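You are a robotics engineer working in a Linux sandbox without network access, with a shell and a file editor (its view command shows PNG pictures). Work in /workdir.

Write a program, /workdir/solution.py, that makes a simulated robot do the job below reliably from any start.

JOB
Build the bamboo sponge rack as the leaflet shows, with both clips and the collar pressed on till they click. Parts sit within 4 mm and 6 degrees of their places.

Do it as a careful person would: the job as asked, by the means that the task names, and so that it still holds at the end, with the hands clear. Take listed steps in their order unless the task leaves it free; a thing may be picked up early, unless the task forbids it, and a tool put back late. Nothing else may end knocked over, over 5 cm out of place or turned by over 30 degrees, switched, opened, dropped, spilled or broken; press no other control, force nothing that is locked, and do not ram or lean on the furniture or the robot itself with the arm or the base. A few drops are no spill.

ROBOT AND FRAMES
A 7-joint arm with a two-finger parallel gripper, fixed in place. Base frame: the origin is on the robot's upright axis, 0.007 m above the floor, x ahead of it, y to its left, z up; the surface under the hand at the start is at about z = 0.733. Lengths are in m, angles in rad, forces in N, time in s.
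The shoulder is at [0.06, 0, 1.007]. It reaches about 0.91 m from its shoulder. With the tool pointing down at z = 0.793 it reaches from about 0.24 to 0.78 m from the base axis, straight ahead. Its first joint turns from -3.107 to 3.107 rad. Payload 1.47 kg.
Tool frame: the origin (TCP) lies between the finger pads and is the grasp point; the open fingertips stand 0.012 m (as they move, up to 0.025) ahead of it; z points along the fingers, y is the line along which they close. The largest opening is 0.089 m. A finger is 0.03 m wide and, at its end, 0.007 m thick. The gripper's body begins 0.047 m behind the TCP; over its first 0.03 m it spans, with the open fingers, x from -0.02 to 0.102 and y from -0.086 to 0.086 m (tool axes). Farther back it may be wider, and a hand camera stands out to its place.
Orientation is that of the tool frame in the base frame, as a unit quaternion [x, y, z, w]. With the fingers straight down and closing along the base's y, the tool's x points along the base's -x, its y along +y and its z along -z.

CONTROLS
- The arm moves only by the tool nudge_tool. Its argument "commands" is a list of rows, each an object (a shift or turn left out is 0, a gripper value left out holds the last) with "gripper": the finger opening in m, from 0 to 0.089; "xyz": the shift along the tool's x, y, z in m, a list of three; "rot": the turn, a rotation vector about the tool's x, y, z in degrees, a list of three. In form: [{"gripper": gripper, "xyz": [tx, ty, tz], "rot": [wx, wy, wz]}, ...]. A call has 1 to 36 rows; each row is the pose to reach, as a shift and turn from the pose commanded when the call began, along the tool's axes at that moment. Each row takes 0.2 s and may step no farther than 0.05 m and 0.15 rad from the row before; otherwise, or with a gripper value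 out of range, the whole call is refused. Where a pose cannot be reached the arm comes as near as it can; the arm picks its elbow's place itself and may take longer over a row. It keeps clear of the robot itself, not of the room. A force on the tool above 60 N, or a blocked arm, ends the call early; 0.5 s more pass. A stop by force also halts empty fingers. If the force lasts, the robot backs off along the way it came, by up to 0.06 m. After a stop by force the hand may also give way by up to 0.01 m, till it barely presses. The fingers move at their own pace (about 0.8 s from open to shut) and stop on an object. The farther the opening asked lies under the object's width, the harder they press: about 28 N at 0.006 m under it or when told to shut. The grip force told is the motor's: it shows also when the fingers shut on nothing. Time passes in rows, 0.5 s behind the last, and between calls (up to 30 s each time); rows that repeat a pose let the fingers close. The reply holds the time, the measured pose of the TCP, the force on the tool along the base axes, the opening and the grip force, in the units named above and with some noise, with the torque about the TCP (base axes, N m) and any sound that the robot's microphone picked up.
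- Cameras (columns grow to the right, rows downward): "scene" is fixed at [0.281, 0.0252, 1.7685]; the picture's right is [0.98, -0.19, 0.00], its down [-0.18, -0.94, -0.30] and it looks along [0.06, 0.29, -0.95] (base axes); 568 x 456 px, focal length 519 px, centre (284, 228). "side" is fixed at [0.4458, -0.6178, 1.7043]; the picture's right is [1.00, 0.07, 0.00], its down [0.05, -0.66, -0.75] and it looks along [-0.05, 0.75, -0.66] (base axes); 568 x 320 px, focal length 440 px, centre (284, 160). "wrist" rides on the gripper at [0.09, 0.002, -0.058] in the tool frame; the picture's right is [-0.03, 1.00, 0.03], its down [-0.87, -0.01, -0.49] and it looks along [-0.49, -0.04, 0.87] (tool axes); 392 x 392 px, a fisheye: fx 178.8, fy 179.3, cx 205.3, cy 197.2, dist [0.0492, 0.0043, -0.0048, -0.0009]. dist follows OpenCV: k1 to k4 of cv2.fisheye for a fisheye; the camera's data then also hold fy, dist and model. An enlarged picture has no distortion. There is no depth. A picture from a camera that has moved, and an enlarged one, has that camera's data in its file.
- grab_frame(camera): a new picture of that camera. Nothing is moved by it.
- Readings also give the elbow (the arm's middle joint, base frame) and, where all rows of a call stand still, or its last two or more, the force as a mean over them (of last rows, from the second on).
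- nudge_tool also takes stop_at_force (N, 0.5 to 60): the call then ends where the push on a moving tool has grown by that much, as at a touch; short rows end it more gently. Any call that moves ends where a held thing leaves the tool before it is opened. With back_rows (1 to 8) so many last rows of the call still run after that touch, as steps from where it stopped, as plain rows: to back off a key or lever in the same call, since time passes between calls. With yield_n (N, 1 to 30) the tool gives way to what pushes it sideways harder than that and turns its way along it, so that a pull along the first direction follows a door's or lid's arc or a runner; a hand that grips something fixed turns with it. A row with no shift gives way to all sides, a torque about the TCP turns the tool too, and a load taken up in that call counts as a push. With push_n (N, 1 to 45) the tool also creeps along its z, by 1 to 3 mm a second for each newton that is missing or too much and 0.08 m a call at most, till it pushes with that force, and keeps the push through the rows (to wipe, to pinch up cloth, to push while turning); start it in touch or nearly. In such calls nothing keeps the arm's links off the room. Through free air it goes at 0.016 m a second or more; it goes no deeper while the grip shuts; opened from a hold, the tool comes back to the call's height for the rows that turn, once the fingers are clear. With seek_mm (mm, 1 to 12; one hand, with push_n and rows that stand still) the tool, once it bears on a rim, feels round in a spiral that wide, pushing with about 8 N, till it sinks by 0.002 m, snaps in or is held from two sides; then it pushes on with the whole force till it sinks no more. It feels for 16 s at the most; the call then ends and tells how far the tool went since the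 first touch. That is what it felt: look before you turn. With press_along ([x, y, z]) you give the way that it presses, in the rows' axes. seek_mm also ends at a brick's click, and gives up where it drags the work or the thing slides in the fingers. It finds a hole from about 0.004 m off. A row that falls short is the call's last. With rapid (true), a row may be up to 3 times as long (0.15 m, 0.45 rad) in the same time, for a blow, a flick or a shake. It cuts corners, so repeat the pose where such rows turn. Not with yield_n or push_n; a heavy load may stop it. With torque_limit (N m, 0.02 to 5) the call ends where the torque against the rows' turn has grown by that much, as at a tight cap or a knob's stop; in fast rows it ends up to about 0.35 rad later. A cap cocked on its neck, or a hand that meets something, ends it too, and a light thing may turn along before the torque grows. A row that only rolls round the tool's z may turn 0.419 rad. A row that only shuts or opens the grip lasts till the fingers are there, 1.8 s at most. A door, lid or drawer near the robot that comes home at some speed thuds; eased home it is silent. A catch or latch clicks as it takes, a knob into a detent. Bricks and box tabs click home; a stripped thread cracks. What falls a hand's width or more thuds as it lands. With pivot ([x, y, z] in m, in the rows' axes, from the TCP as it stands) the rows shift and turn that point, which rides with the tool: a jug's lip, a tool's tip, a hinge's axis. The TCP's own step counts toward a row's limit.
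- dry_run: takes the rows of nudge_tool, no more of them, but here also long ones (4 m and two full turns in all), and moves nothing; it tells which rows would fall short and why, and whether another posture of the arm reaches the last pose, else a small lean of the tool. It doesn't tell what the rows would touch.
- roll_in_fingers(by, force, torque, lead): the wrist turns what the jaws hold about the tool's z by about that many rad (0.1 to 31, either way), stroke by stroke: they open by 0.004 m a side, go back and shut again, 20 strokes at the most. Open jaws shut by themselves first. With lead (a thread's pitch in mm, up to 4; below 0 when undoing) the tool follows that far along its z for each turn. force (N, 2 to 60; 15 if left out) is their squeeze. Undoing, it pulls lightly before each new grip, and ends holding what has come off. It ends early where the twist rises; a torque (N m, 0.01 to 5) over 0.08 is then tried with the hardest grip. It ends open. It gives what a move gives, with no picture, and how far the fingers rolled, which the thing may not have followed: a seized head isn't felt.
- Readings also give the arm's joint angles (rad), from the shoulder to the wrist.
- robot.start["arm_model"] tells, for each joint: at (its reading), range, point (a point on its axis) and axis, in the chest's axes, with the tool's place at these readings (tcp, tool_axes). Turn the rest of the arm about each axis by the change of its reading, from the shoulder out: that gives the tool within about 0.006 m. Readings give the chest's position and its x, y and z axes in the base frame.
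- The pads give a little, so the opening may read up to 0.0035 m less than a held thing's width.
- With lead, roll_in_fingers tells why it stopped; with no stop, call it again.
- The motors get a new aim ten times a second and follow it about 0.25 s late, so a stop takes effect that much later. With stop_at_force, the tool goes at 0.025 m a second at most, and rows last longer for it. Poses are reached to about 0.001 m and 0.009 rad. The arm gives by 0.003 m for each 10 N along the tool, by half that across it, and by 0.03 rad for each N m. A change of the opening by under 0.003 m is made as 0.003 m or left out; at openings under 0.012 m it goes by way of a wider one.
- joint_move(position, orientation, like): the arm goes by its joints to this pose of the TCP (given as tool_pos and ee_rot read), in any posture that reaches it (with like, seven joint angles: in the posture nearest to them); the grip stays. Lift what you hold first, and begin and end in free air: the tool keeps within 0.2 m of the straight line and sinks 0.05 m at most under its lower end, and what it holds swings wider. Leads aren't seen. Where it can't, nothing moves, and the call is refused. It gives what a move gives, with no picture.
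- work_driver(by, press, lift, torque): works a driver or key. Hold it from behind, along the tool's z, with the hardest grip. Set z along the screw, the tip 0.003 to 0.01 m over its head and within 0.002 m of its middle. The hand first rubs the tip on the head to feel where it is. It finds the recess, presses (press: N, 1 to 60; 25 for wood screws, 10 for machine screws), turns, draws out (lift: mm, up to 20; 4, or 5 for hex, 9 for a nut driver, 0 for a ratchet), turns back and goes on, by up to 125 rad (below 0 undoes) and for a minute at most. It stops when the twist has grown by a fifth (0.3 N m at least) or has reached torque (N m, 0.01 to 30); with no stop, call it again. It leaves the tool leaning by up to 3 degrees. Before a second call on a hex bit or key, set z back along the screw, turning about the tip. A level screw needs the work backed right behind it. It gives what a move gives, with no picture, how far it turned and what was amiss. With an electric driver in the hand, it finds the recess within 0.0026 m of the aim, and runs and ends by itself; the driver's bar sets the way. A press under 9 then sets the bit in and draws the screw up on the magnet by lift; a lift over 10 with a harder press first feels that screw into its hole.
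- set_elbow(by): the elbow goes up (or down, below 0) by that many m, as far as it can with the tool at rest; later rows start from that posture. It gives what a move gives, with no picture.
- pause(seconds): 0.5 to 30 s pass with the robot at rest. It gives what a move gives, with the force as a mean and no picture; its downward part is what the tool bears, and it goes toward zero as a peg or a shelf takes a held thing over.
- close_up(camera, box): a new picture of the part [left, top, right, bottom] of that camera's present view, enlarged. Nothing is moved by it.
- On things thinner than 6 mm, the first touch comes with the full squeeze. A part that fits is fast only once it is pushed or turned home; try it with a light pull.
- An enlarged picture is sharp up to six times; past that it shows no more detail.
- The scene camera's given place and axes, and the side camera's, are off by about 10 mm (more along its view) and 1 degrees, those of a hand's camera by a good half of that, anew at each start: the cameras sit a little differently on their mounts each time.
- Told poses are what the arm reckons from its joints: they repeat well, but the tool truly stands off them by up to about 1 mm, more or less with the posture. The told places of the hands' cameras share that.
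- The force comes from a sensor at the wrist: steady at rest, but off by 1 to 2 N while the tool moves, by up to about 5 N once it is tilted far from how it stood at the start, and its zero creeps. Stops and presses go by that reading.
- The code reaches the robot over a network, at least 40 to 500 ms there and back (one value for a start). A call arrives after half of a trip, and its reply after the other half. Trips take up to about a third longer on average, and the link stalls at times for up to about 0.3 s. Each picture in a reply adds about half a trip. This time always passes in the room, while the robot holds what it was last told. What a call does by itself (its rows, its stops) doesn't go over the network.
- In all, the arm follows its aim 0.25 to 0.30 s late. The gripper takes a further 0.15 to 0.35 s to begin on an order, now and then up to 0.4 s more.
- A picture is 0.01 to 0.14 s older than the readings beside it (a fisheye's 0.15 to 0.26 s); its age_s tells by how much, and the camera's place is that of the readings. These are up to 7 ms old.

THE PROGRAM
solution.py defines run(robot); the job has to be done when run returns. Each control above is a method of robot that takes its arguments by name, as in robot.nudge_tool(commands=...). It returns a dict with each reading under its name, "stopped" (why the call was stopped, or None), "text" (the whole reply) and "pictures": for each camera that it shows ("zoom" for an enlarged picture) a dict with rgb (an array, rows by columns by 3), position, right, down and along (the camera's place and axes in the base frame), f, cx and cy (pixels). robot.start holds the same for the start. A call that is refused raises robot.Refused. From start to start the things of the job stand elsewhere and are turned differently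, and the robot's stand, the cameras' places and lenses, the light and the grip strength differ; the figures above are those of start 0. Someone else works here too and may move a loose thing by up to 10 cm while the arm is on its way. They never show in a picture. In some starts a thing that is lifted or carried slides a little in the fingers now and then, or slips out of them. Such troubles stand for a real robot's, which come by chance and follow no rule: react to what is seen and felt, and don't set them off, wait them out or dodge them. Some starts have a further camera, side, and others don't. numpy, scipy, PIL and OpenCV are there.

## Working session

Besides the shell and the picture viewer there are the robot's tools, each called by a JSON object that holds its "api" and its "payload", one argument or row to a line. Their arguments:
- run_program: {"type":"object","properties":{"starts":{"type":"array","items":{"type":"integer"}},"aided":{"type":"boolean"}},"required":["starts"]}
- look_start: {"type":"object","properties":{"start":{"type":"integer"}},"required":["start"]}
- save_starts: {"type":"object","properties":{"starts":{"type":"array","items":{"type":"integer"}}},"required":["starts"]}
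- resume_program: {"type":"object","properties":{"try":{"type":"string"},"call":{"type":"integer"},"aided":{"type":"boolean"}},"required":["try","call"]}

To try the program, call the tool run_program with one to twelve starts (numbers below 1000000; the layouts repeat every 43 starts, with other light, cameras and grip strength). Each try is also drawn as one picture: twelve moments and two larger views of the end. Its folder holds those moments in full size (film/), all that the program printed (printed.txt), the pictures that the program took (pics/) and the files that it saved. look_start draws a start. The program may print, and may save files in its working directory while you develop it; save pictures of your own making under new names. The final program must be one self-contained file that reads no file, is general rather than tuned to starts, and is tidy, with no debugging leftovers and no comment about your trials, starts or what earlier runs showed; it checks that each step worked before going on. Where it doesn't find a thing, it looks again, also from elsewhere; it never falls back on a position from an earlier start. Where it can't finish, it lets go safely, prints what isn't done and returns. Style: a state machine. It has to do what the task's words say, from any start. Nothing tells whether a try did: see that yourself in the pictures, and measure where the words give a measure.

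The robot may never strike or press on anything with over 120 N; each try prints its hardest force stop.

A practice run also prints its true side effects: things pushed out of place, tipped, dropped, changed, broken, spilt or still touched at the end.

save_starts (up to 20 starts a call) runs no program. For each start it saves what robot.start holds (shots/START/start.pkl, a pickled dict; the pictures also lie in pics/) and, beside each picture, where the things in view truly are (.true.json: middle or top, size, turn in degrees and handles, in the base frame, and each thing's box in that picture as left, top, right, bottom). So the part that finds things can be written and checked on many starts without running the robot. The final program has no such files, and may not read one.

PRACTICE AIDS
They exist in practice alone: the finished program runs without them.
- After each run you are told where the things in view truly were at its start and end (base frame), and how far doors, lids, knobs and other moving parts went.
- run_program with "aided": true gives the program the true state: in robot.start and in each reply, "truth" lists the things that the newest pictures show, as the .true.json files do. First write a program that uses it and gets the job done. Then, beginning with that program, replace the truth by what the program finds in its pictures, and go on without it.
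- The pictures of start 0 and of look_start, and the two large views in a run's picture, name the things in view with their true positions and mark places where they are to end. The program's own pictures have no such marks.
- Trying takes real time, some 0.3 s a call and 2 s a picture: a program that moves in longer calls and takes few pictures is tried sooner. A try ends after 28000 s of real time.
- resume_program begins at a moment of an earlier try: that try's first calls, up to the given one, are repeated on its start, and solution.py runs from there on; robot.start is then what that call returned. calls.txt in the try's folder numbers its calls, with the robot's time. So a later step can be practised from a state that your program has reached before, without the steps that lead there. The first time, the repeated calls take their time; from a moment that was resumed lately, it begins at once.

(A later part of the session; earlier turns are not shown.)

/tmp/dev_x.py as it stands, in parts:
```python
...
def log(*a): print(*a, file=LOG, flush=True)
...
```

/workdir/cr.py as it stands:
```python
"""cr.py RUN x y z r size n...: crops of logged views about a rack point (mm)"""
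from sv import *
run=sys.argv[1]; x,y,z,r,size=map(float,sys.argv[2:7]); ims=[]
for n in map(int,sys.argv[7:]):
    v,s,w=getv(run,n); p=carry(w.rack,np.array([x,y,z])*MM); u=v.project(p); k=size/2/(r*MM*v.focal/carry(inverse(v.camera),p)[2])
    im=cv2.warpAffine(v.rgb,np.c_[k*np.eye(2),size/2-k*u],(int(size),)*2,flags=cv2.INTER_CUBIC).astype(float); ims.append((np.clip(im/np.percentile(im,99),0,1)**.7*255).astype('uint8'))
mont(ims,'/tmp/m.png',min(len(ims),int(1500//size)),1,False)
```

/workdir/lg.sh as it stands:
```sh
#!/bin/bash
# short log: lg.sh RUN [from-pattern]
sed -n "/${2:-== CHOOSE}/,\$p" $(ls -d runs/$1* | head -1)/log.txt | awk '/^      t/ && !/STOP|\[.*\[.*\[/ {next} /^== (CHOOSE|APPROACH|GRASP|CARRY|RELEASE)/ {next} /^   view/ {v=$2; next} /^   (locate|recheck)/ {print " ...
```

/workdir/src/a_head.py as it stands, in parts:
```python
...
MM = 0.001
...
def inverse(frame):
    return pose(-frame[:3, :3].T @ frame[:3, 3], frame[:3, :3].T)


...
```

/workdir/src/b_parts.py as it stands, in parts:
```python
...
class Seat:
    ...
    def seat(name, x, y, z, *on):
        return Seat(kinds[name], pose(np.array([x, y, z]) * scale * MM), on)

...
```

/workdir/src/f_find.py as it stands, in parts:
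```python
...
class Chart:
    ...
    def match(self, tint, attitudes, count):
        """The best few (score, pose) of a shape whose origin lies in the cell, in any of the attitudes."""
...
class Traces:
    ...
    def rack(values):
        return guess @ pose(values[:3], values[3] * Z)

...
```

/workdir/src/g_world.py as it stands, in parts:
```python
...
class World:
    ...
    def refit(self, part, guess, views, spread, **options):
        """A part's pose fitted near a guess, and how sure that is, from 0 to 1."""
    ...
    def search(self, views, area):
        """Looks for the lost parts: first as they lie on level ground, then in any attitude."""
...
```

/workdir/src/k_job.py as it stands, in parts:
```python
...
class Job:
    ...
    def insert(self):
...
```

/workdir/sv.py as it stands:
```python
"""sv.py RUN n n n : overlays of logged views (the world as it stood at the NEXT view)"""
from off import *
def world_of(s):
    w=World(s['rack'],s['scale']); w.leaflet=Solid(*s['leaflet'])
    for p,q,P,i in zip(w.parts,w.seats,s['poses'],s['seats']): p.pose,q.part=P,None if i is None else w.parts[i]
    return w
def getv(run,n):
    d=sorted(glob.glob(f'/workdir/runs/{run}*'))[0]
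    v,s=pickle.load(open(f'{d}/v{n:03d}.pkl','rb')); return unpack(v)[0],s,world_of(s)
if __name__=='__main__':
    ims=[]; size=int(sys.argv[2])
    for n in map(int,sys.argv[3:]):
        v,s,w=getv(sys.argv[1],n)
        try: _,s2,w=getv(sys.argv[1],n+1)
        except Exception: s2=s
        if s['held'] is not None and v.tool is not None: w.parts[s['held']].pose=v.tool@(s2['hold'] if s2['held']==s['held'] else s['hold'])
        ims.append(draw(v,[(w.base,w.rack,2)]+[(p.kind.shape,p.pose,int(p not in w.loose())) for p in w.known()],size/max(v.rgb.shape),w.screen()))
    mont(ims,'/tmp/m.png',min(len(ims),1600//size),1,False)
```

{"api": "run_program", "payload": {
  "starts": [4,5,7,8,9,12,14,15,59,53]
}}

```text
start 4: the program ran to its end; ended at 868 s after 521 calls; force stops 0; side effects: none; picture: runs/025_start4/film.png
truly, at the start (base frame, m): end panel middle [0.583, 0.178, 0.81], turned 120.0 degrees; end panel middle [0.607, 0.136, 0.81], turned 120.0 degrees; slat middle [0.435, 0.501, 0.753], turned 31.0 degrees; slat middle [0.35, 0.499, 0.753], turned -148.0 degrees; slat middle [0.315, 0.551, 0.753], turned -150.0 degrees; slat middle [0.279, 0.597, 0.753], turned -152.0 degrees; cloth rail middle [0.213, 0.643, 0.745], turned -126.0 degrees; brush holder middle [0.701, 0.123, 0.788], turned -115.0 degrees; scourer holder middle [0.475, 0.039, 0.763], turned -34.0 degrees; rail clip middle [0.533, 0.06, 0.75], turned 82.0 degrees; rail clip middle [0.612, 0.282, 0.75], turned -147.0 degrees; brush collar middle [0.506, -0.042, 0.751], turned -71.0 degrees; rack base middle [0.44, 0.313, 0.758], turned -60.0 degrees; rack parts board middle [0.448, 0.317, 0.744], turned -60.0 degrees
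truly, at the end (base frame, m): end panel middle [0.38, 0.419, 0.823], turned -60.0 degrees; end panel middle [0.461, 0.277, 0.823], turned -60.0 degrees; slat middle [0.365, 0.318, 0.799], turned -60.0 degrees; slat middle [0.435, 0.357, 0.799], turned 120.0 degrees; slat middle [0.412, 0.344, 0.799], turned 120.0 degrees; slat middle [0.388, 0.33, 0.799], turned 120.0 degrees; cloth rail middle [0.472, 0.372, 0.876], turned 120.0 degrees; brush holder middle [0.529, 0.239, 0.802], turned -92.0 degrees; scourer holder middle [0.457, 0.198, 0.776], turned -19.0 degrees; rail clip middle [0.51, 0.306, 0.892], turned 120.0 degrees; rail clip middle [0.429, 0.447, 0.892], turned -60.0 degrees; brush collar middle [0.529, 0.239, 0.848], turned -18.0 degrees
real 953 troubles 0 open 0

start 5: the program ran to its end; ended at 982 s after 587 calls; force stops 0; side effects: none; picture: runs/025_start5/film.png
truly, at the start (base frame, m): end panel middle [0.53, 0.307, 0.82], turned 136.0 degrees; end panel middle [0.565, 0.274, 0.82], turned 136.0 degrees; slat middle [0.229, 0.527, 0.764], turned -134.0 degrees; slat middle [0.2, 0.555, 0.764], turned -134.0 degrees; slat middle [0.153, 0.595, 0.764], turned -133.0 degrees; slat middle [0.123, 0.619, 0.764], turned -132.0 degrees; cloth rail middle [0.036, 0.647, 0.75], turned 34.0 degrees; brush holder middle [0.635, 0.278, 0.798], turned -125.0 degrees; scourer holder middle [0.582, 0.142, 0.773], turned 94.0 degrees; rail clip middle [0.549, 0.098, 0.761], turned -108.0 degrees; rail clip middle [0.479, 0.201, 0.761], turned 129.0 degrees; brush collar middle [0.291, 0.26, 0.758], turned 168.0 degrees; rack base middle [0.357, 0.393, 0.768], turned -44.0 degrees; rack parts board middle [0.363, 0.4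, 0.755], turned -44.0 degrees
truly, at the end (base frame, m): end panel middle [0.269, 0.478, 0.833], turned -43.0 degrees; end panel middle [0.386, 0.367, 0.833], turned -44.0 degrees; slat middle [0.339, 0.435, 0.809], turned 137.0 degrees; slat middle [0.321, 0.416, 0.809], turned 137.0 degrees; slat middle [0.303, 0.396, 0.809], turned 137.0 degrees; slat middle [0.284, 0.377, 0.809], turned 137.0 degrees; cloth rail middle [0.366, 0.462, 0.885], turned -44.0 degrees; brush holder middle [0.463, 0.35, 0.811], turned -128.0 degrees; scourer holder middle [0.406, 0.291, 0.786], turned 96.0 degrees; rail clip middle [0.425, 0.407, 0.9], turned -44.0 degrees; rail clip middle [0.307, 0.518, 0.9], turned 137.0 degrees; brush collar middle [0.463, 0.35, 0.858], turned -159.0 degrees
Could not take the part and lift it: the fingers missed the cloth rail.
real 1083 troubles 1 open 0

start 7: the program ran to its end; ended at 2549 s after 2094 calls; force stops 0; side effects: none; picture: runs/025_start7/film.png
truly, at the start (base frame, m): end panel middle [0.594, 0.264, 0.809], turned 136.0 degrees; end panel middle [0.628, 0.231, 0.809], turned 136.0 degrees; slat middle [0.295, 0.488, 0.753], turned -134.0 degrees; slat middle [0.267, 0.515, 0.753], turned -134.0 degrees; slat middle [0.238, 0.543, 0.753], turned -134.0 degrees; slat middle [0.21, 0.571, 0.753], turned -134.0 degrees; cloth rail middle [0.141, 0.632, 0.745], turned 25.0 degrees; brush holder middle [0.761, 0.175, 0.787], turned 162.0 degrees; scourer holder middle [0.652, 0.164, 0.762], turned 116.0 degrees; rail clip middle [0.483, 0.143, 0.75], turned 81.0 degrees; rail clip middle [0.572, 0.137, 0.75], turned 153.0 degrees; brush collar middle [0.56, 0.061, 0.751], turned -75.0 degrees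; rack base middle [0.422, 0.352, 0.757], turned -44.0 degrees
truly, at the end (base frame, m): end panel middle [0.335, 0.437, 0.822], turned -44.0 degrees; end panel middle [0.448, 0.326, 0.822], turned -44.0 degrees; slat middle [0.404, 0.394, 0.798], turned -44.0 degrees; slat middle [0.386, 0.375, 0.798], turned 136.0 degrees; slat middle [0.367, 0.356, 0.798], turned 136.0 degrees; slat middle [0.349, 0.337, 0.798], turned 136.0 degrees; cloth rail middle [0.427, 0.425, 0.874], turned -44.0 degrees; brush holder middle [0.527, 0.308, 0.801], turned 160.0 degrees; scourer holder middle [0.47, 0.249, 0.775], turned 114.0 degrees; rail clip middle [0.374, 0.478, 0.889], turned 136.0 degrees; rail clip middle [0.485, 0.368, 0.89], turned 136.0 degrees; brush collar middle [0.527, 0.308, 0.847], turned -74.0 degrees
Could not bring it over its goal: the arm was held up.
Not done: a rail clip is not in its place.
real 2269 troubles 1 open 1

start 8: the program ran to its end; ended at 877 s after 580 calls; force stops 0; side effects: none; picture: runs/025_start8/film.png
truly, at the start (base frame, m): end panel middle [0.608, 0.272, 0.809], turned 132.0 degrees; end panel middle [0.64, 0.212, 0.809], turned 134.0 degrees; slat middle [0.315, 0.479, 0.754], turned -136.0 degrees; slat middle [0.287, 0.508, 0.754], turned -136.0 degrees; slat middle [0.173, 0.618, 0.742], turned -141.0 degrees; slat middle [0.243, 0.548, 0.754], turned -137.0 degrees; cloth rail middle [0.204, 0.594, 0.752], turned -136.0 degrees; brush holder middle [0.678, 0.171, 0.788], turned -76.0 degrees; scourer holder middle [0.657, 0.074, 0.763], turned 2.0 degrees; rail clip middle [0.583, 0.04, 0.751], turned -76.0 degrees; rail clip middle [0.518, 0.144, 0.751], turned 55.0 degrees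; brush collar middle [0.58, 0.374, 0.752], turned 133.0 degrees; rack base middle [0.437, 0.339, 0.758], turned -46.0 degrees; rack parts board middle [0.444, 0.346, 0.745], turned -46.0 degrees
truly, at the end (base frame, m): end panel middle [0.353, 0.427, 0.823], turned -46.0 degrees; end panel middle [0.465, 0.31, 0.823], turned -46.0 degrees; slat middle [0.421, 0.381, 0.799], turned -46.0 degrees; slat middle [0.402, 0.362, 0.799], turned 134.0 degrees; slat middle [0.364, 0.326, 0.799], turned 134.0 degrees; slat middle [0.383, 0.344, 0.799], turned 134.0 degrees; cloth rail middle [0.452, 0.405, 0.875], turned 134.0 degrees; brush holder middle [0.541, 0.291, 0.801], turned -63.0 degrees; scourer holder middle [0.482, 0.234, 0.776], turned 36.0 degrees; rail clip middle [0.505, 0.349, 0.89], turned -46.0 degrees; rail clip middle [0.394, 0.466, 0.891], turned 134.0 degrees; brush collar middle [0.541, 0.291, 0.848], turned 156.0 degrees
Could not line it up with its seat and let it in: the brush collar is not to be made out in the fingers.
Could not go over the part and look at it: the brush collar is no longer there.
Not sure: a rail clip is in its place, but was not heard to click.
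real 1011 troubles 2 open 0

start 9: the program ran to its end; ended at 1188 s after 793 calls; force stops 0; side effects: none; picture: runs/025_start9/film.png
truly, at the start (base frame, m): end panel middle [0.524, 0.306, 0.806], turned 142.0 degrees; end panel middle [0.56, 0.277, 0.806], turned 142.0 degrees; slat middle [0.212, 0.494, 0.752], turned -128.0 degrees; slat middle [0.181, 0.518, 0.752], turned -128.0 degrees; slat middle [0.151, 0.542, 0.752], turned -128.0 degrees; slat middle [0.12, 0.566, 0.752], turned -128.0 degrees; cloth rail middle [0.089, 0.591, 0.75], turned -128.0 degrees; brush holder middle [0.674, 0.258, 0.785], turned 41.0 degrees; scourer holder middle [0.598, 0.121, 0.761], turned -102.0 degrees; rail clip middle [0.479, 0.439, 0.749], turned -159.0 degrees; rail clip middle [0.47, 0.169, 0.749], turned 142.0 degrees; brush collar middle [0.528, 0.163, 0.75], turned 174.0 degrees
truly, at the end (base frame, m): end panel middle [0.256, 0.448, 0.819], turned -38.0 degrees; end panel middle [0.38, 0.35, 0.819], turned -38.0 degrees; slat middle [0.296, 0.372, 0.796], turned 142.0 degrees; slat middle [0.279, 0.352, 0.803], turned -38.0 degrees; slat middle [0.328, 0.412, 0.796], turned 142.0 degrees; slat middle [0.312, 0.392, 0.796], turned 142.0 degrees; cloth rail middle [0.354, 0.44, 0.87], turned 142.0 degrees; brush holder middle [0.456, 0.341, 0.798], turned 96.0 degrees; scourer holder middle [0.405, 0.278, 0.774], turned -80.0 degrees; rail clip middle [0.414, 0.393, 0.885], turned 142.0 degrees; rail clip middle [0.29, 0.491, 0.886], turned 141.0 degrees; brush collar middle [0.456, 0.341, 0.843], turned -154.0 degrees
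Could not bring it over its goal: the arm was held up.
Could not see that the part sits in its seat: the slat is not in its seat.
Could not bring it over its goal: the arm was held up.
Could not stand it on a free spot: the slat is not to be made out in the fingers.
Not sure: a rail clip is in its place, but was not heard to click.
real 1570 troubles 4 open 0

start 12: the program ran to its end; ended at 884 s after 588 calls; force stops 0; side effects: none; picture: runs/025_start12/film.png
truly, at the start (base frame, m): end panel middle [0.665, -0.121, 0.811], turned 90.0 degrees; end panel middle [0.665, -0.169, 0.811], turned 90.0 degrees; slat middle [0.616, 0.257, 0.753], turned 180.0 degrees; slat middle [0.616, 0.298, 0.753], turned 180.0 degrees; slat middle [0.616, 0.339, 0.753], turned 180.0 degrees; slat middle [0.616, 0.379, 0.753], turned 180.0 degrees; cloth rail middle [0.651, 0.492, 0.746], turned 132.0 degrees; brush holder middle [0.744, -0.032, 0.789], turned 56.0 degrees; scourer holder middle [0.663, -0.241, 0.763], turned -44.0 degrees; rail clip middle [0.473, -0.057, 0.751], turned 3.0 degrees; rail clip middle [0.513, -0.227, 0.751], turned -104.0 degrees; brush collar middle [0.536, -0.297, 0.752], turned 88.0 degrees; rack base middle [0.607, 0.068, 0.758], turned -90.0 degrees; rack parts board middle [0.616, 0.068, 0.745], turned -90.0 degrees
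truly, at the end (base frame, m): end panel middle [0.607, 0.192, 0.824], turned -90.0 degrees; end panel middle [0.607, 0.028, 0.824], turned -90.0 degrees; slat middle [0.625, 0.11, 0.8], turned 90.0 degrees; slat middle [0.598, 0.11, 0.8], turned 90.0 degrees; slat middle [0.571, 0.11, 0.8], turned 90.0 degrees; slat middle [0.544, 0.11, 0.8], turned 90.0 degrees; cloth rail middle [0.665, 0.111, 0.877], turned 90.0 degrees; brush holder middle [0.649, -0.04, 0.802], turned 88.0 degrees; scourer holder middle [0.565, -0.04, 0.777], turned -9.0 degrees; rail clip middle [0.664, 0.193, 0.893], turned 90.0 degrees; rail clip middle [0.664, 0.028, 0.893], turned -90.0 degrees; brush collar middle [0.649, -0.04, 0.85], turned 133.0 degrees; rack base middle [0.607, 0.068, 0.758], turned -90.0 degrees; rack parts board middle [0.616, 0.068, 0.745], turned -90.0 degrees
Could not see that the part sits in its seat: the slat is not in its seat.
Could not plan the next move: no slat is to be had.
real 1153 troubles 8 open 1

start 14: the program ran to its end; ended at 700 s after 453 calls; force stops 0; side effects: none; picture: runs/025_start14/film.png
truly, at the start (base frame, m): end panel middle [0.578, 0.206, 0.822], turned 130.0 degrees; end panel middle [0.609, 0.169, 0.822], turned 130.0 degrees; slat middle [0.303, 0.461, 0.766], turned -140.0 degrees; slat middle [0.278, 0.492, 0.766], turned -140.0 degrees; slat middle [0.252, 0.523, 0.766], turned -140.0 degrees; slat middle [0.142, 0.601, 0.755], turned 46.0 degrees; cloth rail middle [0.2, 0.585, 0.764], turned -140.0 degrees; brush holder middle [0.639, 0.048, 0.801], turned 121.0 degrees; scourer holder middle [0.377, 0.127, 0.771], turned -5.0 degrees; rail clip middle [0.461, 0.111, 0.763], turned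 14.0 degrees; rail clip middle [0.619, 0.106, 0.763], turned 167.0 degrees; brush collar middle [0.48, 0.048, 0.764], turned -42.0 degrees; rack base middle [0.415, 0.312, 0.771], turned -50.0 degrees; rack parts board middle [0.422, 0.318, 0.757], turned -50.0 degrees
truly, at the end (base frame, m): end panel middle [0.337, 0.406, 0.836], turned -50.0 degrees; end panel middle [0.44, 0.282, 0.836], turned -50.0 degrees; slat middle [0.402, 0.355, 0.812], turned 130.0 degrees; slat middle [0.381, 0.338, 0.812], turned 130.0 degrees; slat middle [0.361, 0.321, 0.812], turned 130.0 degrees; slat middle [0.34, 0.304, 0.812], turned -50.0 degrees; cloth rail middle [0.43, 0.383, 0.888], turned 130.0 degrees; brush holder middle [0.516, 0.257, 0.814], turned 144.0 degrees; scourer holder middle [0.452, 0.204, 0.789], turned 88.0 degrees; rail clip middle [0.38, 0.442, 0.904], turned 130.0 degrees; rail clip middle [0.482, 0.319, 0.904], turned 130.0 degrees; brush collar middle [0.516, 0.257, 0.861], turned -44.0 degrees
real 874 troubles 0 open 0

start 15: the program ran to its end; ended at 713 s after 506 calls; force stops 0; side effects: none; picture: runs/025_start15/film.png
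truly, at the start (base frame, m): end panel middle [0.556, -0.14, 0.821], turned 95.0 degrees; end panel middle [0.553, -0.205, 0.821], turned 98.0 degrees; slat middle [0.35, 0.09, 0.766], turned -101.0 degrees; slat middle [0.472, 0.257, 0.766], turned -175.0 degrees; slat middle [0.469, 0.296, 0.766], turned -175.0 degrees; slat middle [0.465, 0.335, 0.766], turned -175.0 degrees; cloth rail middle [0.508, 0.444, 0.753], turned 170.0 degrees; brush holder middle [0.613, -0.297, 0.8], turned 45.0 degrees; scourer holder middle [0.419, -0.195, 0.775], turned -96.0 degrees; rail clip middle [0.618, -0.003, 0.763], turned 28.0 degrees; rail clip middle [0.38, -0.212, 0.763], turned 9.0 degrees; brush collar middle [0.413, -0.283, 0.764], turned -82.0 degrees; rack base middle [0.484, 0.036, 0.77], turned -85.0 degrees; rack parts board middle [0.493, 0.037, 0.757], turned -85.0 degrees
truly, at the end (base frame, m): end panel middle [0.473, 0.155, 0.834], turned -85.0 degrees; end panel middle [0.488, -0.003, 0.834], turned -85.0 degrees; slat middle [0.471, 0.076, 0.81], turned -84.0 degrees; slat middle [0.497, 0.078, 0.81], turned 95.0 degrees; slat middle [0.445, 0.073, 0.81], turned 95.0 degrees; slat middle [0.419, 0.071, 0.81], turned 96.0 degrees; cloth rail middle [0.535, 0.081, 0.885], turned 95.0 degrees; brush holder middle [0.534, -0.064, 0.813], turned 100.0 degrees; scourer holder middle [0.453, -0.072, 0.788], turned -84.0 degrees; rail clip middle [0.528, 0.16, 0.9], turned 95.0 degrees; rail clip middle [0.543, 0.002, 0.9], turned 95.0 degrees; brush collar middle [0.534, -0.064, 0.858], turned -20.0 degrees
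Could not take the part and lift it: the fingers met something at the slat.
real 808 troubles 1 open 0

start 59: the program ran to its end; ended at 374 s after 298 calls; force stops 0; side effects: none; picture: runs/025_start59/film.png
truly, at the start (base frame, m): end panel middle [0.589, 0.332, 0.816], turned 133.0 degrees; end panel middle [0.622, 0.298, 0.816], turned 133.0 degrees; slat middle [0.217, 0.462, 0.76], turned -46.0 degrees; slat middle [0.563, 0.526, 0.743], turned 130.0 degrees; slat middle [0.18, 0.756, 0.743], turned 52.0 degrees; slat middle [0.219, 0.657, 0.76], turned -137.0 degrees; cloth rail middle [0.192, 0.686, 0.758], turned -137.0 degrees; brush holder middle [0.722, 0.253, 0.795], turned 131.0 degrees; scourer holder middle [0.677, 0.189, 0.77], turned -69.0 degrees; rail clip middle [0.375, 0.301, 0.757], turned -167.0 degrees; rail clip middle [0.494, 0.233, 0.757], turned -18.0 degrees; brush collar middle [0.562, 0.137, 0.758], turned -40.0 degrees; rack base middle [0.421, 0.428, 0.765], turned -47.0 degrees; rack parts board middle [0.428, 0.435, 0.752], turned -47.0 degrees
truly, at the end (base frame, m): end panel middle [0.338, 0.517, 0.829], turned -47.0 degrees; end panel middle [0.448, 0.4, 0.829], turned -47.0 degrees; slat middle [0.406, 0.47, 0.806], turned -47.0 degrees; slat middle [0.563, 0.526, 0.743], turned 130.0 degrees; slat middle [0.347, 0.416, 0.806], turned 133.0 degrees; slat middle [0.386, 0.452, 0.806], turned 133.0 degrees; cloth rail middle [0.192, 0.686, 0.758], turned -137.0 degrees; brush holder middle [0.722, 0.253, 0.795], turned 131.0 degrees; scourer holder middle [0.677, 0.189, 0.77], turned -69.0 degrees; rail clip middle [0.375, 0.301, 0.757], turned -167.0 degrees; rail clip middle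 [0.494, 0.233, 0.757], turned -18.0 degrees; brush collar middle [0.562, 0.137, 0.758], turned -40.0 degrees; rack base middle [0.421, 0.428, 0.765], turned -47.0 degrees; rack parts board middle [0.428, 0.435, 0.752], turned -47.0 degrees
Could not plan the next move: no slat is to be had.
Could not plan the next move: no slat is to be had.
real 570 troubles 14 open 7

start 53: the program ran to its end; ended at 647 s after 487 calls; force stops 0; side effects: none; picture: runs/025_start53/film.png
truly, at the start (base frame, m): end panel middle [0.671, 0.27, 0.81], turned 144.0 degrees; end panel middle [0.71, 0.242, 0.81], turned 144.0 degrees; slat middle [0.337, 0.451, 0.753], turned -126.0 degrees; slat middle [0.304, 0.474, 0.753], turned -126.0 degrees; slat middle [0.271, 0.498, 0.753], turned -126.0 degrees; slat middle [0.238, 0.522, 0.753], turned -126.0 degrees; cloth rail middle [0.252, 0.645, 0.749], turned -128.0 degrees; brush holder middle [0.779, 0.132, 0.788], turned -122.0 degrees; scourer holder middle [0.634, 0.105, 0.762], turned -179.0 degrees; rail clip middle [0.609, 0.404, 0.75], turned 180.0 degrees; rail clip middle [0.375, 0.256, 0.75], turned 96.0 degrees; brush collar middle [0.712, 0.033, 0.751], turned 10.0 degrees
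truly, at the end (base frame, m): end panel middle [0.385, 0.405, 0.823], turned -36.0 degrees; end panel middle [0.517, 0.309, 0.823], turned -36.0 degrees; slat middle [0.461, 0.372, 0.799], turned 144.0 degrees; slat middle [0.445, 0.35, 0.799], turned 144.0 degrees; slat middle [0.429, 0.328, 0.799], turned 144.0 degrees; slat middle [0.413, 0.306, 0.799], turned 144.0 degrees; cloth rail middle [0.486, 0.402, 0.876], turned 144.0 degrees; brush holder middle [0.596, 0.303, 0.801], turned -86.0 degrees; scourer holder middle [0.548, 0.236, 0.776], turned -155.0 degrees; rail clip middle [0.419, 0.451, 0.892], turned 144.0 degrees; rail clip middle [0.551, 0.356, 0.892], turned 144.0 degrees; brush collar middle [0.596, 0.303, 0.848], turned 11.0 degrees
real 733 troubles 0 open 0
```

```bash
cd /workdir
for r in 7 12; do echo "#### $r"; ./lg.sh 025_start$r "== INSPECT" 135 | grep -v follow | head -24; done; grep -A40 -m1 "== INSPECT" runs/025_start7/log.txt | grep view;  grep -A70 -m1 "== INSPECT" runs/025_start12/log.txt | grep view
```

```text
#### 7
== INSPECT real 1012 sim 875.4
 board [0.47, 0.48, 0.29, 0.24, 0.25, 0.21, 0.27] 
 verify slat sure 0.80/0.81 n 504 offset 1.0 off [-0.8 0.5 -0.1][0.4 -0.1 -0.2]
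 verify slat sure 0.63/0.63 n 653 offset 1.5 off [-1. 0. 0.9][-1.9 0.2 -0.2]
 verify slat sure 0.74/0.74 n 645 offset 1.2 off [-1. 0.4 0.1][-0.1 -0.1 -0.2]
 verify slat sure 0.72/0.72 n 625 offset 1.2 off [-1.1 0.3 0.1][-0.1 -0.1 -0.2]
 verify rail clip sure 0.70/0.72 n 240 offset 1.3 off [-0.3 0.2 1.8][-0. -0.8 -0.2]
 verify rail clip sure 0.22/0.71 n 322 offset 5.6 off [-5.8 -0.2 1.1][-0.4 -2.1 0.1]
 verify scourer holder sure 0.72/0.71 n 427 offset 0.5 off [-0.4 0.3 -0.1][0.1 -0.3 0.]
 verify brush collar sure 0.70/0.70 n 483 offset 0.9 off [0. 0.9 -0.2][0. 0.3 0.]
== SURVEY real 1028 sim 894.3
 board [0.47, 0.48, 0.26, 0.28, 0.24, 0.25, 0.23] 
v135 recheck rail clip sure 0.70 n 210 moved [-0.1 -0.1 0.1][0.4 -2.2 0.4]
 verify slat sure 0.83/0.83 n 429 offset 1.0 off [-0.9 0.4 -0.1][0.3 0. -0.2]
 verify slat sure 0.77/0.77 n 529 offset 1.1 off [-1.2 0.3 0.2][-0.1 0.1 -0.2]
 verify slat sure 0.80/0.80 n 530 offset 1.1 off [-1.2 0.3 0.1][0. 0.1 -0.2]
 verify slat sure 0.76/0.76 n 499 offset 1.0 off [-1.2 0.2 0.2][-0.2 0.2 -0.2]
 verify rail clip sure 0.72/0.71 n 240 offset 1.1 off [-0.7 0.4 1.2][0.5 -0.7 -0.1]
 verify scourer holder sure 0.73/0.73 n 453 offset 0.4 off [-0.6 0.1 0.6][-0.1 -0.3 0.]
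 verify brush collar sure 0.74/0.74 n 448 offset 0.8 off [-0.2 0.7 0.1][-0.2 -0.2 0.]
 l clip [34.3 55.5 147.2]T4
 PLAN rail clip seat 8 cost 1.8 from [34.3 55.5 147.2] to [40.1 55.8 145.9] w 44 open 60 lean [0.1 4.3] tcp [1.4 -0. 18.3]
 board [0.5, 0.43, 0.24, 0.2, 0.23, 0.19, 0.17] 
v137 recheck rail clip sure 0.77 n 103 moved [-1.4 0.6 0.9][-0.2 2.1 -0.8]
#### 12
== INSPECT real 1056 sim 841.5
 board [0.48, 0.48, 0.35, 0.31, 0.27, 0.27, 0.25] 
 verify slat sure 0.56/0.56 n 417 offset 1.2 off [-0.3 0.6 -0.9][0. -0.8 -0.]
 verify slat sure 0.59/0.72 n 558 offset 6.9 off [5.4 -0.8 -11.][-3.2 0.5 0.]
 verify slat sure 0.61/0.59 n 627 offset 1.3 off [-0.6 0.1 -1.7][-0.8 -0.8 0.3]
 verify slat sure 0.59/0.60 n 632 offset 1.4 off [-0.5 0.1 -2.][-0.1 -0.7 0.2]
 verify rail clip sure 0.48/0.56 n 198 offset 4.0 off [-2. 3.2 -5.9][1.6 -2.3 0.1]
 verify rail clip sure 0.54/0.53 n 280 offset 1.2 off [0.2 0.7 0.9][0.1 -0.8 0.7]
 verify scourer holder sure 0.67/0.67 n 403 offset 0.6 off [-0.2 -0.5 0.3][-0.1 -0.4 -0.]
 verify brush collar sure 0.58/0.59 n 422 offset 1.8 off [-1.6 0.1 3.1][-0.2 -1.3 -0.]
== SURVEY real 1070 sim 857.2
 board [0.49, 0.49, 0.35, 0.31, 0.28, 0.29, 0.25] 
v139 recheck slat sure 0.74 n 394 moved [-2.7 0.4 3.1][1.5 1.4 -0.1]
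 verify slat sure 0.56/0.55 n 328 offset 0.6 off [-0.4 0.5 0.5][0.2 0.1 0.1]
 verify slat sure 0.58/0.58 n 478 offset 1.2 off [-0.3 0.3 -0.9][0.1 0.6 0.1]
 verify slat sure 0.62/0.63 n 479 offset 0.8 off [-0.7 0.4 -0.9][0.1 -0.1 0.1]
 verify rail clip sure 0.51/0.59 n 167 offset 1.7 off [-1.1 0.7 -0.3][3.2 -3.8 -1.4]
 verify rail clip sure 0.56/0.61 n 205 offset 1.3 off [-0.5 0.1 2.1][1.3 0.1 0.8]
 verify scourer holder sure 0.69/0.69 n 425 offset 0.7 off [-0.3 -0.6 0.2][-0.3 -0.6 0.]
 verify brush collar sure 0.58/0.58 n 455 offset 0.8 off [-0.6 0.7 0.4][-0. 0.5 -0.]
 slat [-38.6 -10. 49.2]T3
 TROUBLE
   view 127 scene (456, 568)
   view 128 scene (912, 1077)
   view 129 wrist (784, 783)
   view 130 wrist (783, 783)
   view 131 scene (456, 568)
   view 132 scene (1282, 1704)
   view 133 wrist (783, 783)
   view 134 wrist (784, 783)
   view 135 wrist (784, 783)
   view 131 scene (456, 568)
   view 132 scene (912, 1096)
   view 133 wrist (783, 784)
   view 134 wrist (783, 784)
   view 135 scene (456, 568)
   view 136 scene (1198, 1704)
   view 137 wrist (783, 784)
   view 138 wrist (783, 784)
   view 139 wrist (783, 784)
```

```bash
cd /workdir && cat > sq.sh <<'E'
#!/bin/bash
# sq.sh RUN "plan pattern" [nth] : INSERT.. part of a move
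f=$(ls -d runs/$1* | head -1)/log.txt; n=$(grep -n "PLAN $2" $f | sed -n "${3:-1}p" | cut -d: -f1)
sed -n "$n,\$p" $f | awk 'NR==1{print;next} /== (CHOOSE|SURVEY)/{exit} /== (INSERT|SET_DOWN)/{g=1} /view/{v=$2;next} g{if (/locate|hold/) printf "v%s",v; print}' | sed 's/  */ /g; s/\[ /[/g; s/ \]/]/g; s/STOP stopped in row [0-9]*: //; s/ real .*//; s/^ t [0-9.]* at//; s/ sure//; s/ n [0-9]*//' | cut -c1-135
E
chmod +x sq.sh; ./sq.sh 025_start7 "rail clip seat 8"; echo; ./sq.sh 025_start8 "rail clip seat 8" | tail -42 | grep -v "^v\|verify\|sits"
```

```text
 PLAN rail clip seat 8 cost 0.3 from [257.6 -49.8 7.8] to [40.1 55.8 145.9] w 44 open 60 lean [0. 0.1] tcp [-0. 0. 18.4]

 PLAN rail clip seat 8 cost 0.7 from [316.8 -103.7 8.] to [40.1 55.9 146.] w 44 open 60 lean [0. 0.] tcp [0. -0. 18.4]
== INSERT
 [39. 56.7 177.7] F [0.2 0.9 -0.7] w 44.4 
 [38.9 56.7 175.6] F [0.2 0.8 -0.8] w 44.4 
 [39.2 57.3 167.3] F [-0.7 -0.6 4.3] w 44.4 
 [39.1 57.1 167.2] F [-1.1 -0.8 7.9] w 44.4 
 [39.2 56.9 167.3] F [-0.4 -0.3 2.] w 44.4 
== RELEASE
 [39.1 56.9 166.5] F [0.4 0.9 -0.6] w 49.9 
 [38.8 57.2 221.5] F [0.4 0.9 -1.1] w 49.9 
== CHECK
== PRESS
 [38.9 57.2 221.3] F [0.4 0.7 -0.9] w 0.0 
 [39.5 57. 199.5] F [0.4 0.7 -0.7] w 0.0 
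 [39.7 57.6 180.5] F [0.4 0.6 -0.9] w 0.0 touch 
 [39.7 57.7 180.5] F [0.4 0.4 -0.9] w 0.0 
 [40.2 57.9 180.] F [0.7 0.7 1.6] w 0.0 
 [39.9 58.5 180.4] F [-0.5 -0.5 10.2] w 0.0 
 [40. 58.4 180.3] F [-0.7 -0.5 14.] w 0.0 
 [40.6 58.5 180.1] F [-1.1 -0.7 19.3] w 0.0 
 [40.3 58.3 180.1] F [-0.3 -0.5 22.9] w 0.0 
 [40.6 58.1 180.] F [-0.9 -0.5 26.4] w 0.0 
 [40.9 58.1 179.8] F [-1.3 -1. 31.4] w 0.0 
 [40.8 57.8 179.] F [-1.4 -0.6 34.7] w 0.0 ['heard: snap']
 [40.4 58. 179.5] F [0.4 0.7 2.9] w 0.0 
 [39.5 57.6 199.9] F [0.4 0.7 -0.9] w 0.0 
 [39.1 57.1 221.5] F [0.4 0.6 -0.7] w 0.0 
== CHECK
```

```bash
cd /workdir && ./sq.sh 025_start7 "rail clip seat 8" 2 | grep -v "hold\|sits"; echo; ./sq.sh 025_start8 "rail clip seat 7" | grep -v "hold\|sits" | awk '/== PRESS/{p++} p<2'
```

```text
 PLAN rail clip seat 8 cost 3.0 from [232.2 -26.8 7.6] to [40.1 55.8 145.9] w 18 open 34 lean [15. 15.] tcp [-0. -5.2 21.7]
== INSERT
v98 locate 0.57 off [-0. -0.3 0.1][0.2 -0. 0.] part-seat [0.8 0.5 32.5][-1. -0.2 -0.]
 [40.3 49.9 179.6] F [0. 0.4 0.7] w 17.5 
v99 locate 0.57 off [-0.1 -0.3 0.2][0.3 0. -0.1] part-seat [0.8 0.1 11.6][-0.6 -0.3 0.1]
 [40.4 49.7 178.4] F [-0.2 0.5 0.4] w 17.5 
 [40.9 49.7 169.9] F [-0.5 0.5 5.9] w 17.5 
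 [40.4 50.4 169.7] F [-0.9 -0.1 9.4] w 17.5 
 [40.7 50.4 170.] F [-0.3 0.6 3.] w 17.5 
v100 locate 0.55 off [-0.2 -0.3 0.3][0.2 -0.2 -0.2] part-seat [1.3 0.9 1.9][-0.1 0.2 0.2]
 verify rail clip 0.59/0.65 offset 1.3 off [1.1 0.2 0.7][-0.2 0.1 -0.2]
== RELEASE
 [40.7 50.1 168.6] F [-0.3 0.4 0.5] w 23.9 
 [40.6 50. 223.7] F [-0.5 0.7 0.2] w 23.9 
== CHECK
v101 locate 0.55 off [-0.1 -0.5 -0.2][0.1 -0.4 -0.4] part-seat [0.6 1.1 2.4][0.1 0.6 0.5]
 verify rail clip 0.79/0.80 offset 0.9 off [0.5 0.4 1.2][-0.6 0.1 0.3]
== PRESS
 [40.6 50. 223.6] F [-0.6 0.5 0.1] w 0.0 
 [40.7 55.6 198.8] F [0.1 0.1 0.7] w 0.0 
 [40.8 56.2 179.8] F [-1.2 -0.7 6.4] w 0.0 
 [41.3 56.3 179.6] F [-1.6 -1. 11.1] w 0.0 
 [40.4 56.4 179.4] F [-1.3 -1.2 14.6] w 0.0 
 [39.6 56. 178.7] F [-0.2 1. 18.4] w 0.0 ['heard: snap']
 [39.7 55.8 178.9] F [0.5 1.8 3.2] w 0.0 
 [40.6 55.2 198.4] F [0.2 0.2 0.6] w 0.0 
 [40.6 49.7 224.1] F [-0.3 0.6 0.2] w 0.0 
== CHECK

 PLAN rail clip seat 7 cost 0.3 from [197.1 -78.4 7.8] to [-121.1 55.9 146.] w 44 open 60 lean [0. 0.1] tcp [0. -0. 18.4]
== INSERT
v77 locate 0.60 off [-0.2 0.8 0.2][-0. 0.1 0.1] part-seat [2.2 -0.4 33.2][0.2 0.4 -0.2]
 [-121.8 56.7 176.7] F [0.4 0.7 -0.5] w 44.4 
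v78 locate 0.58 off [-0.1 0.7 0.2][-0. 0.1 0.2] part-seat [-0.4 0.6 12.3][0.2 0.7 -0.3]
 [-121.8 56.9 174.] F [0.4 0.7 -0.6] w 44.4 
 [-122. 57.1 166.5] F [-0.2 -0.2 0.6] w 44.4 touch 
 [-122. 57.1 166.5] F [0. -0.1 0.1] w 44.4 
 [-122.3 57.5 166.4] F [-1. -0.8 5.4] w 44.4 
 [-122.2 56.8 166.2] F [-1.1 -1. 8.5] w 44.4 
 [-122.2 56.7 166.4] F [-0.2 0.1 1.9] w 44.4 
v79 locate 0.59 off [-0.8 0.7 0.9][0. -0.1 0.2] part-seat [0.5 0.3 1.4][-0.2 0. 0.2]
 verify rail clip 0.70/0.70 offset 1.5 off [0.8 0. 1.1][-0.2 0. 0.]
== RELEASE
 [-122.1 56.6 165.3] F [0.3 0.5 -0.6] w 49.9 
 [-122.3 57.1 220.1] F [0.3 0.6 -0.9] w 49.9 
== CHECK
v80 locate 0.55 off [-1.1 0.7 1.4][0. -0.1 0.3] part-seat [0.6 -0. 0.8][-0.2 -0. 0.]
 verify rail clip 0.85/0.86 offset 1.1 off [0.3 0.3 1.1][-0. 0.3 -0.1]
== PRESS
 [-122.3 57.1 219.9] F [0.4 0.6 -0.9] w 0.0 
 [-122.1 56.9 200.] F [0.3 0.7 -0.6] w 0.0 
 [-122.1 57.2 180.6] F [0.6 0.5 0.1] w 0.0 touch 
 [-122.2 57.3 180.7] F [0.5 0.6 -0.1] w 0.0 
 [-122.4 57.9 180.6] F [-0.5 -0.3 5.2] w 0.0 
 [-122.5 57.8 180.4] F [-0.8 -0.7 9.1] w 0.0 
 [-122.4 57.6 180.2] F [-1.1 -0.7 13.] w 0.0 
 [-122.8 57.3 179.2] F [-0.3 -0.8 16.3] w 0.0 ['heard: snap']
 [-122.4 57.4 179.4] F [-0.4 -0.4 2.9] w 0.0 
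 [-122.1 57.1 199.9] F [0.6 0.6 -0.8] w 0.0 ['heard: pop']
 [-122.6 57.5 220.3] F [0.3 0.8 -0.8] w 0.0 
== CHECK
v81 locate 0.54 off [-1.1 0.8 1.4][0. -0. 0.2] part-seat [0.2 0.3 1.2][0. 0.3 -0.]
 verify rail clip 0.87/0.87 offset 1.6 off [0.8 0.3 1.4][-0. 0.3 -0.]
```

```bash
cd /workdir && ./sq.sh 025_start8 "rail clip seat 7" | grep -v "hold\|sits" | awk '/== PRESS/{p++} p>=2' | tail -n +5; for f in runs/02[2-5]*/log.txt; do echo -n "${f:5:11}: "; awk '/^== /{s=substr($2,1,3)} /heard/{match($0,/heard[^\047]*/); printf "%s:%s ", s, substr($0,RSTART+7,RLENGTH-7)}' $f | sed 's/CAR:thud //g'; echo; done; ./sq.sh 025_start7 "rail clip seat 7" 1 | grep -v "hold\|sits" | tail -14;  sed -n '/PLAN scourer/,/== INSPECT/p' runs/025_start7/log.txt | grep "  t " | awk '{s=$0; sub(/.* F \[/,"",s); split(s,a," "); if (a[1]^2+a[2]^2>4) print}' | sed 's/  */ /g' | cut -c1-100 | head
```

```text
 [-121.7 58. 180.4] F [-1.1 -0.9 9.3] w 0.0 
 [-121.9 57.5 180.3] F [0.5 0.5 12.5] w 0.0 
 [-121.9 57.5 179.4] F [-1.2 -1.1 15.9] w 0.0 ['heard: snap']
 [-121.9 57.6 179.7] F [0. 0.1 2.] w 0.0 
 [-121.4 57.2 200.1] F [0.4 0.5 -0.6] w 0.0 ['heard: pop']
 [-121.9 57.5 220.2] F [0.2 0.6 -0.6] w 0.0 
== CHECK
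v82 locate 0.57 off [-0.9 0.8 1.2][0. -0. 0.2] part-seat [0.6 0.4 1.6][-0. 0.3 0.]
 verify rail clip 0.86/0.87 offset 1.7 off [0.9 0. 1.5][0.1 0.3 -0.2]
022_start16: 
022_start3/: PRE:snap PRE:snap PRE:snap 
022_start6/: PRE:snap PRE:snap PRE:pop PRE:snap PRE:snap 
023_start11: INS:snap 
023_start13: 
023_start16: PRE:snap PRE:snap PRE:snap 
023_start17: PRE:snap PRE:pop PRE:snap PRE:pop PRE:snap 
023_start19: 
023_start2/: PRE:snap PRE:snap PRE:pop PRE:snap PRE:snap 
024_start17: 
025_start12: PRE:snap PRE:snap PRE:snap 
025_start14: INS:snap INS:snap PRE:snap 
025_start15: INS:snap INS:snap PRE:snap 
025_start4/: INS:snap INS:snap PRE:snap 
025_start5/: PRE:snap PRE:snap PRE:snap 
025_start53: INS:snap INS:snap PRE:snap 
025_start59: 
025_start7/: PRE:snap PRE:snap PRE:snap 
025_start8/: PRE:snap PRE:pop PRE:snap PRE:pop PRE:snap PRE:snap 
025_start9/: PRE:snap PRE:pop PRE:snap PRE:pop PRE:snap PRE:snap 
== CHECK
v82 locate 0.44 off [-1.1 0.4 0.6][-0.1 0. 0.] part-seat [-0.1 -0. 1.][0.1 -0.1 -0.1]
 verify rail clip 0.79/0.82 offset 1.0 off [0. 0.4 1.2][0. 0.3 -0.2]
== PRESS
 [-122.6 56.9 220.5] F [-0.2 0.5 0.5] w 0.0 
 [-121.9 56.5 199.8] F [0.1 0.3 0.4] w 0.0 
 [-122.1 56.8 179.7] F [-0.5 -0.9 5.3] w 0.0 
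 [-122.2 57. 179.6] F [-1.2 -1.4 10.4] w 0.0 
 [-122.3 56.8 179.4] F [-1.7 -1.8 14.1] w 0.0 
 [-122.1 56.1 178.6] F [-0.8 -1. 15.9] w 0.0 ['heard: snap']
 [-121.8 56.3 178.9] F [0. 0.4 3.3] w 0.0 
 [-121.8 56.4 199.1] F [0.1 0.2 0.7] w 0.0 
 [-122.3 57. 220.7] F [-0.1 0.3 0.8] w 0.0 
== CHECK
 t 791.9 at [106. 41.1 98.2] F [-0.6 2.4 2.7] w 46.4 
 t 864.9 at [107. 41.2 136.3] F [-3.7 -1.9 26.3] w 39.1 
 t 866.9 at [107.1 41.5 137.9] F [-2.7 -0.9 31.1] w 25.8 
```

```bash
cd /workdir && cat > /tmp/t.py <<'E'
import sys; sys.path.insert(0,'/workdir')
from sv import *
np.set_printoptions(precision=1,suppress=True,legacy='1.25')
for n in range(101,129):
    v,s,w=getv('025_start7',n); seat=w.seats[8]; p=seat.part or w.parts[s['plan'][1]]
    f=w.refit(p,w.rack@seat.place,[v],[3*MM,MM,MM,.01,.02,.01],shifts=w.rack[:3,:3],tries=60)
    if f.count>30 and f.sure>.4: print(n,'w' if v.tool is not None else 's',round(f.sure,2),(inverse(w.rack)@f.pose)[:3,3]*1e3,end='; ')
E
python3 /tmp/t.py; echo; sed -n '/view 102 /,/view 127 /p' runs/025_start7/log.txt | grep "PLAN\|view\|==" | sed 's/  */ /g; s/ real.*//; s/ (.*//; s/ wrist/w/; s/ scene/s/; s/view //; s/cost.*lean//' | tr '\n' ' '
```

```text
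101 w 0.79 [ 40.5  55.9 147.6]; 102 w 0.76 [ 37.3  56.  146.3]; 103 s 0.65 [ 37.9  56.1 146. ]; 112 s 0.61 [ 36.2  56.1 146.1]; 119 s 0.56 [ 36.   56.2 146.1]; 122 w 0.69 [ 35.5  55.5 147.7]; 127 s 0.57 [ 34.7  56.3 146.2]; 128 s 0.73 [ 34.2  56.3 146.2]; 
 102w == CHOOSE  PLAN scourer holder seat 9  [0.1 0.2] tcp [-0. -0. 18.6] == APPROACH  103s  104s  105w  106w == GRASP == CARRY  107s == INSERT  108w  109w  110w == RELEASE == CHECK  111w == CHOOSE  PLAN brush holder seat 10  [15. 14.8] tcp [ 2.4 1.4 39.1] == APPROACH  112s  113w == GRASP == CARRY  114s == INSERT  115w  116w  117w == RELEASE == CHECK  118w == CHOOSE  PLAN brush collar seat 11  [0. 0.1] tcp [-0. 0. 22.7] == APPROACH  119s  120w == GRASP == CARRY  121s == INSERT  122w  123w  124w == RELEASE == CHECK  125w == PRESS == CHECK  126w == CHOOSE == INSPECT  127s 
```

```bash
cd /workdir && cat > rl.py <<'E'
"""rail's place along its axis over time"""
from sv import *
import re
for run in sys.argv[1:]:
    L=open(sorted(glob.glob(f'runs/{run}*'))[0]+'/log.txt').read(); L=L[L.index('PLAN cloth rail'):] if 'PLAN cloth rail' in L else L; o=''; t=0
    for l in L.split('\n'):
        if m:=re.match(r' +t ([\d.]+)',l): t=float(m[1])
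        if m:=re.search('heard: (\w+)',l): o+=f' <{m[1]}>'
        if m:=re.search(r'PLAN.*seat (\d+)',l): o+=f' |{m[1]}|'
        if m:=re.search(r'view (\d+) scene',l):
            v,s,w=getv(run,int(m[1])); seat=w.seats[6]
            if not seat.part: continue
            f=w.refit(seat.part,w.rack@seat.place,[v],[4*MM,.5*MM,.5*MM,.001,.003,.003],shifts=w.rack[:3,:3],tries=80)
            if f.count>150: o+=f" {t:.0f}s:{(inverse(w.rack@seat.place)@f.pose)[0,3]*1e3:.1f}"
        if o.count('|')>14: break
    print(run,o)
E
python3 rl.py 025_start4 025_start7 025_start8 025_start9 025_start14 025_start5 025_start53 025_start12 2>/dev/null; python3 cr.py 025_start4 -41 56 140 120 780 $(grep "view.*wrist" runs/025_start4/log.txt | tail -2 | awk '{print $2}')
```

```text
025_start4  |6| |7| 575s:0.8 <snap> |8| 631s:2.8 650s:3.4 <snap> |9| |10| |11| 782s:6.0 <snap> 849s:6.2
025_start7  |6| |7| 512s:-0.9 <snap> |8| <thud> |8| <snap> |9| |10| |11| <snap> 902s:-7.2 902s:-6.3 |8|
025_start8  |6| |7| 431s:2.7 <snap> <pop> <snap> <pop> |8| 516s:4.1 <snap> |9| |10| |11| |11| |11|
025_start9  |6| |7| 879s:3.8 <snap> <pop> <snap> <pop> |8| <snap> |9| |10| |11| <snap>
025_start14  |6| |7| 448s:-1.8 <snap> |8| 498s:-2.4 <snap> |9| |10| |11| <snap>
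025_start5  |6| |6| |7| 571s:1.5 <snap> |8| 652s:8.6 <snap> |9| |10| |11| <snap>
025_start53  |6| |7| 424s:0.5 <snap> |8| 465s:2.6 <snap> |9| |10| |11| <snap>
025_start12  |6| |7| 570s:-2.2 <snap> |8| 636s:-2.0 <snap> |9| |10| |11| <snap>
```

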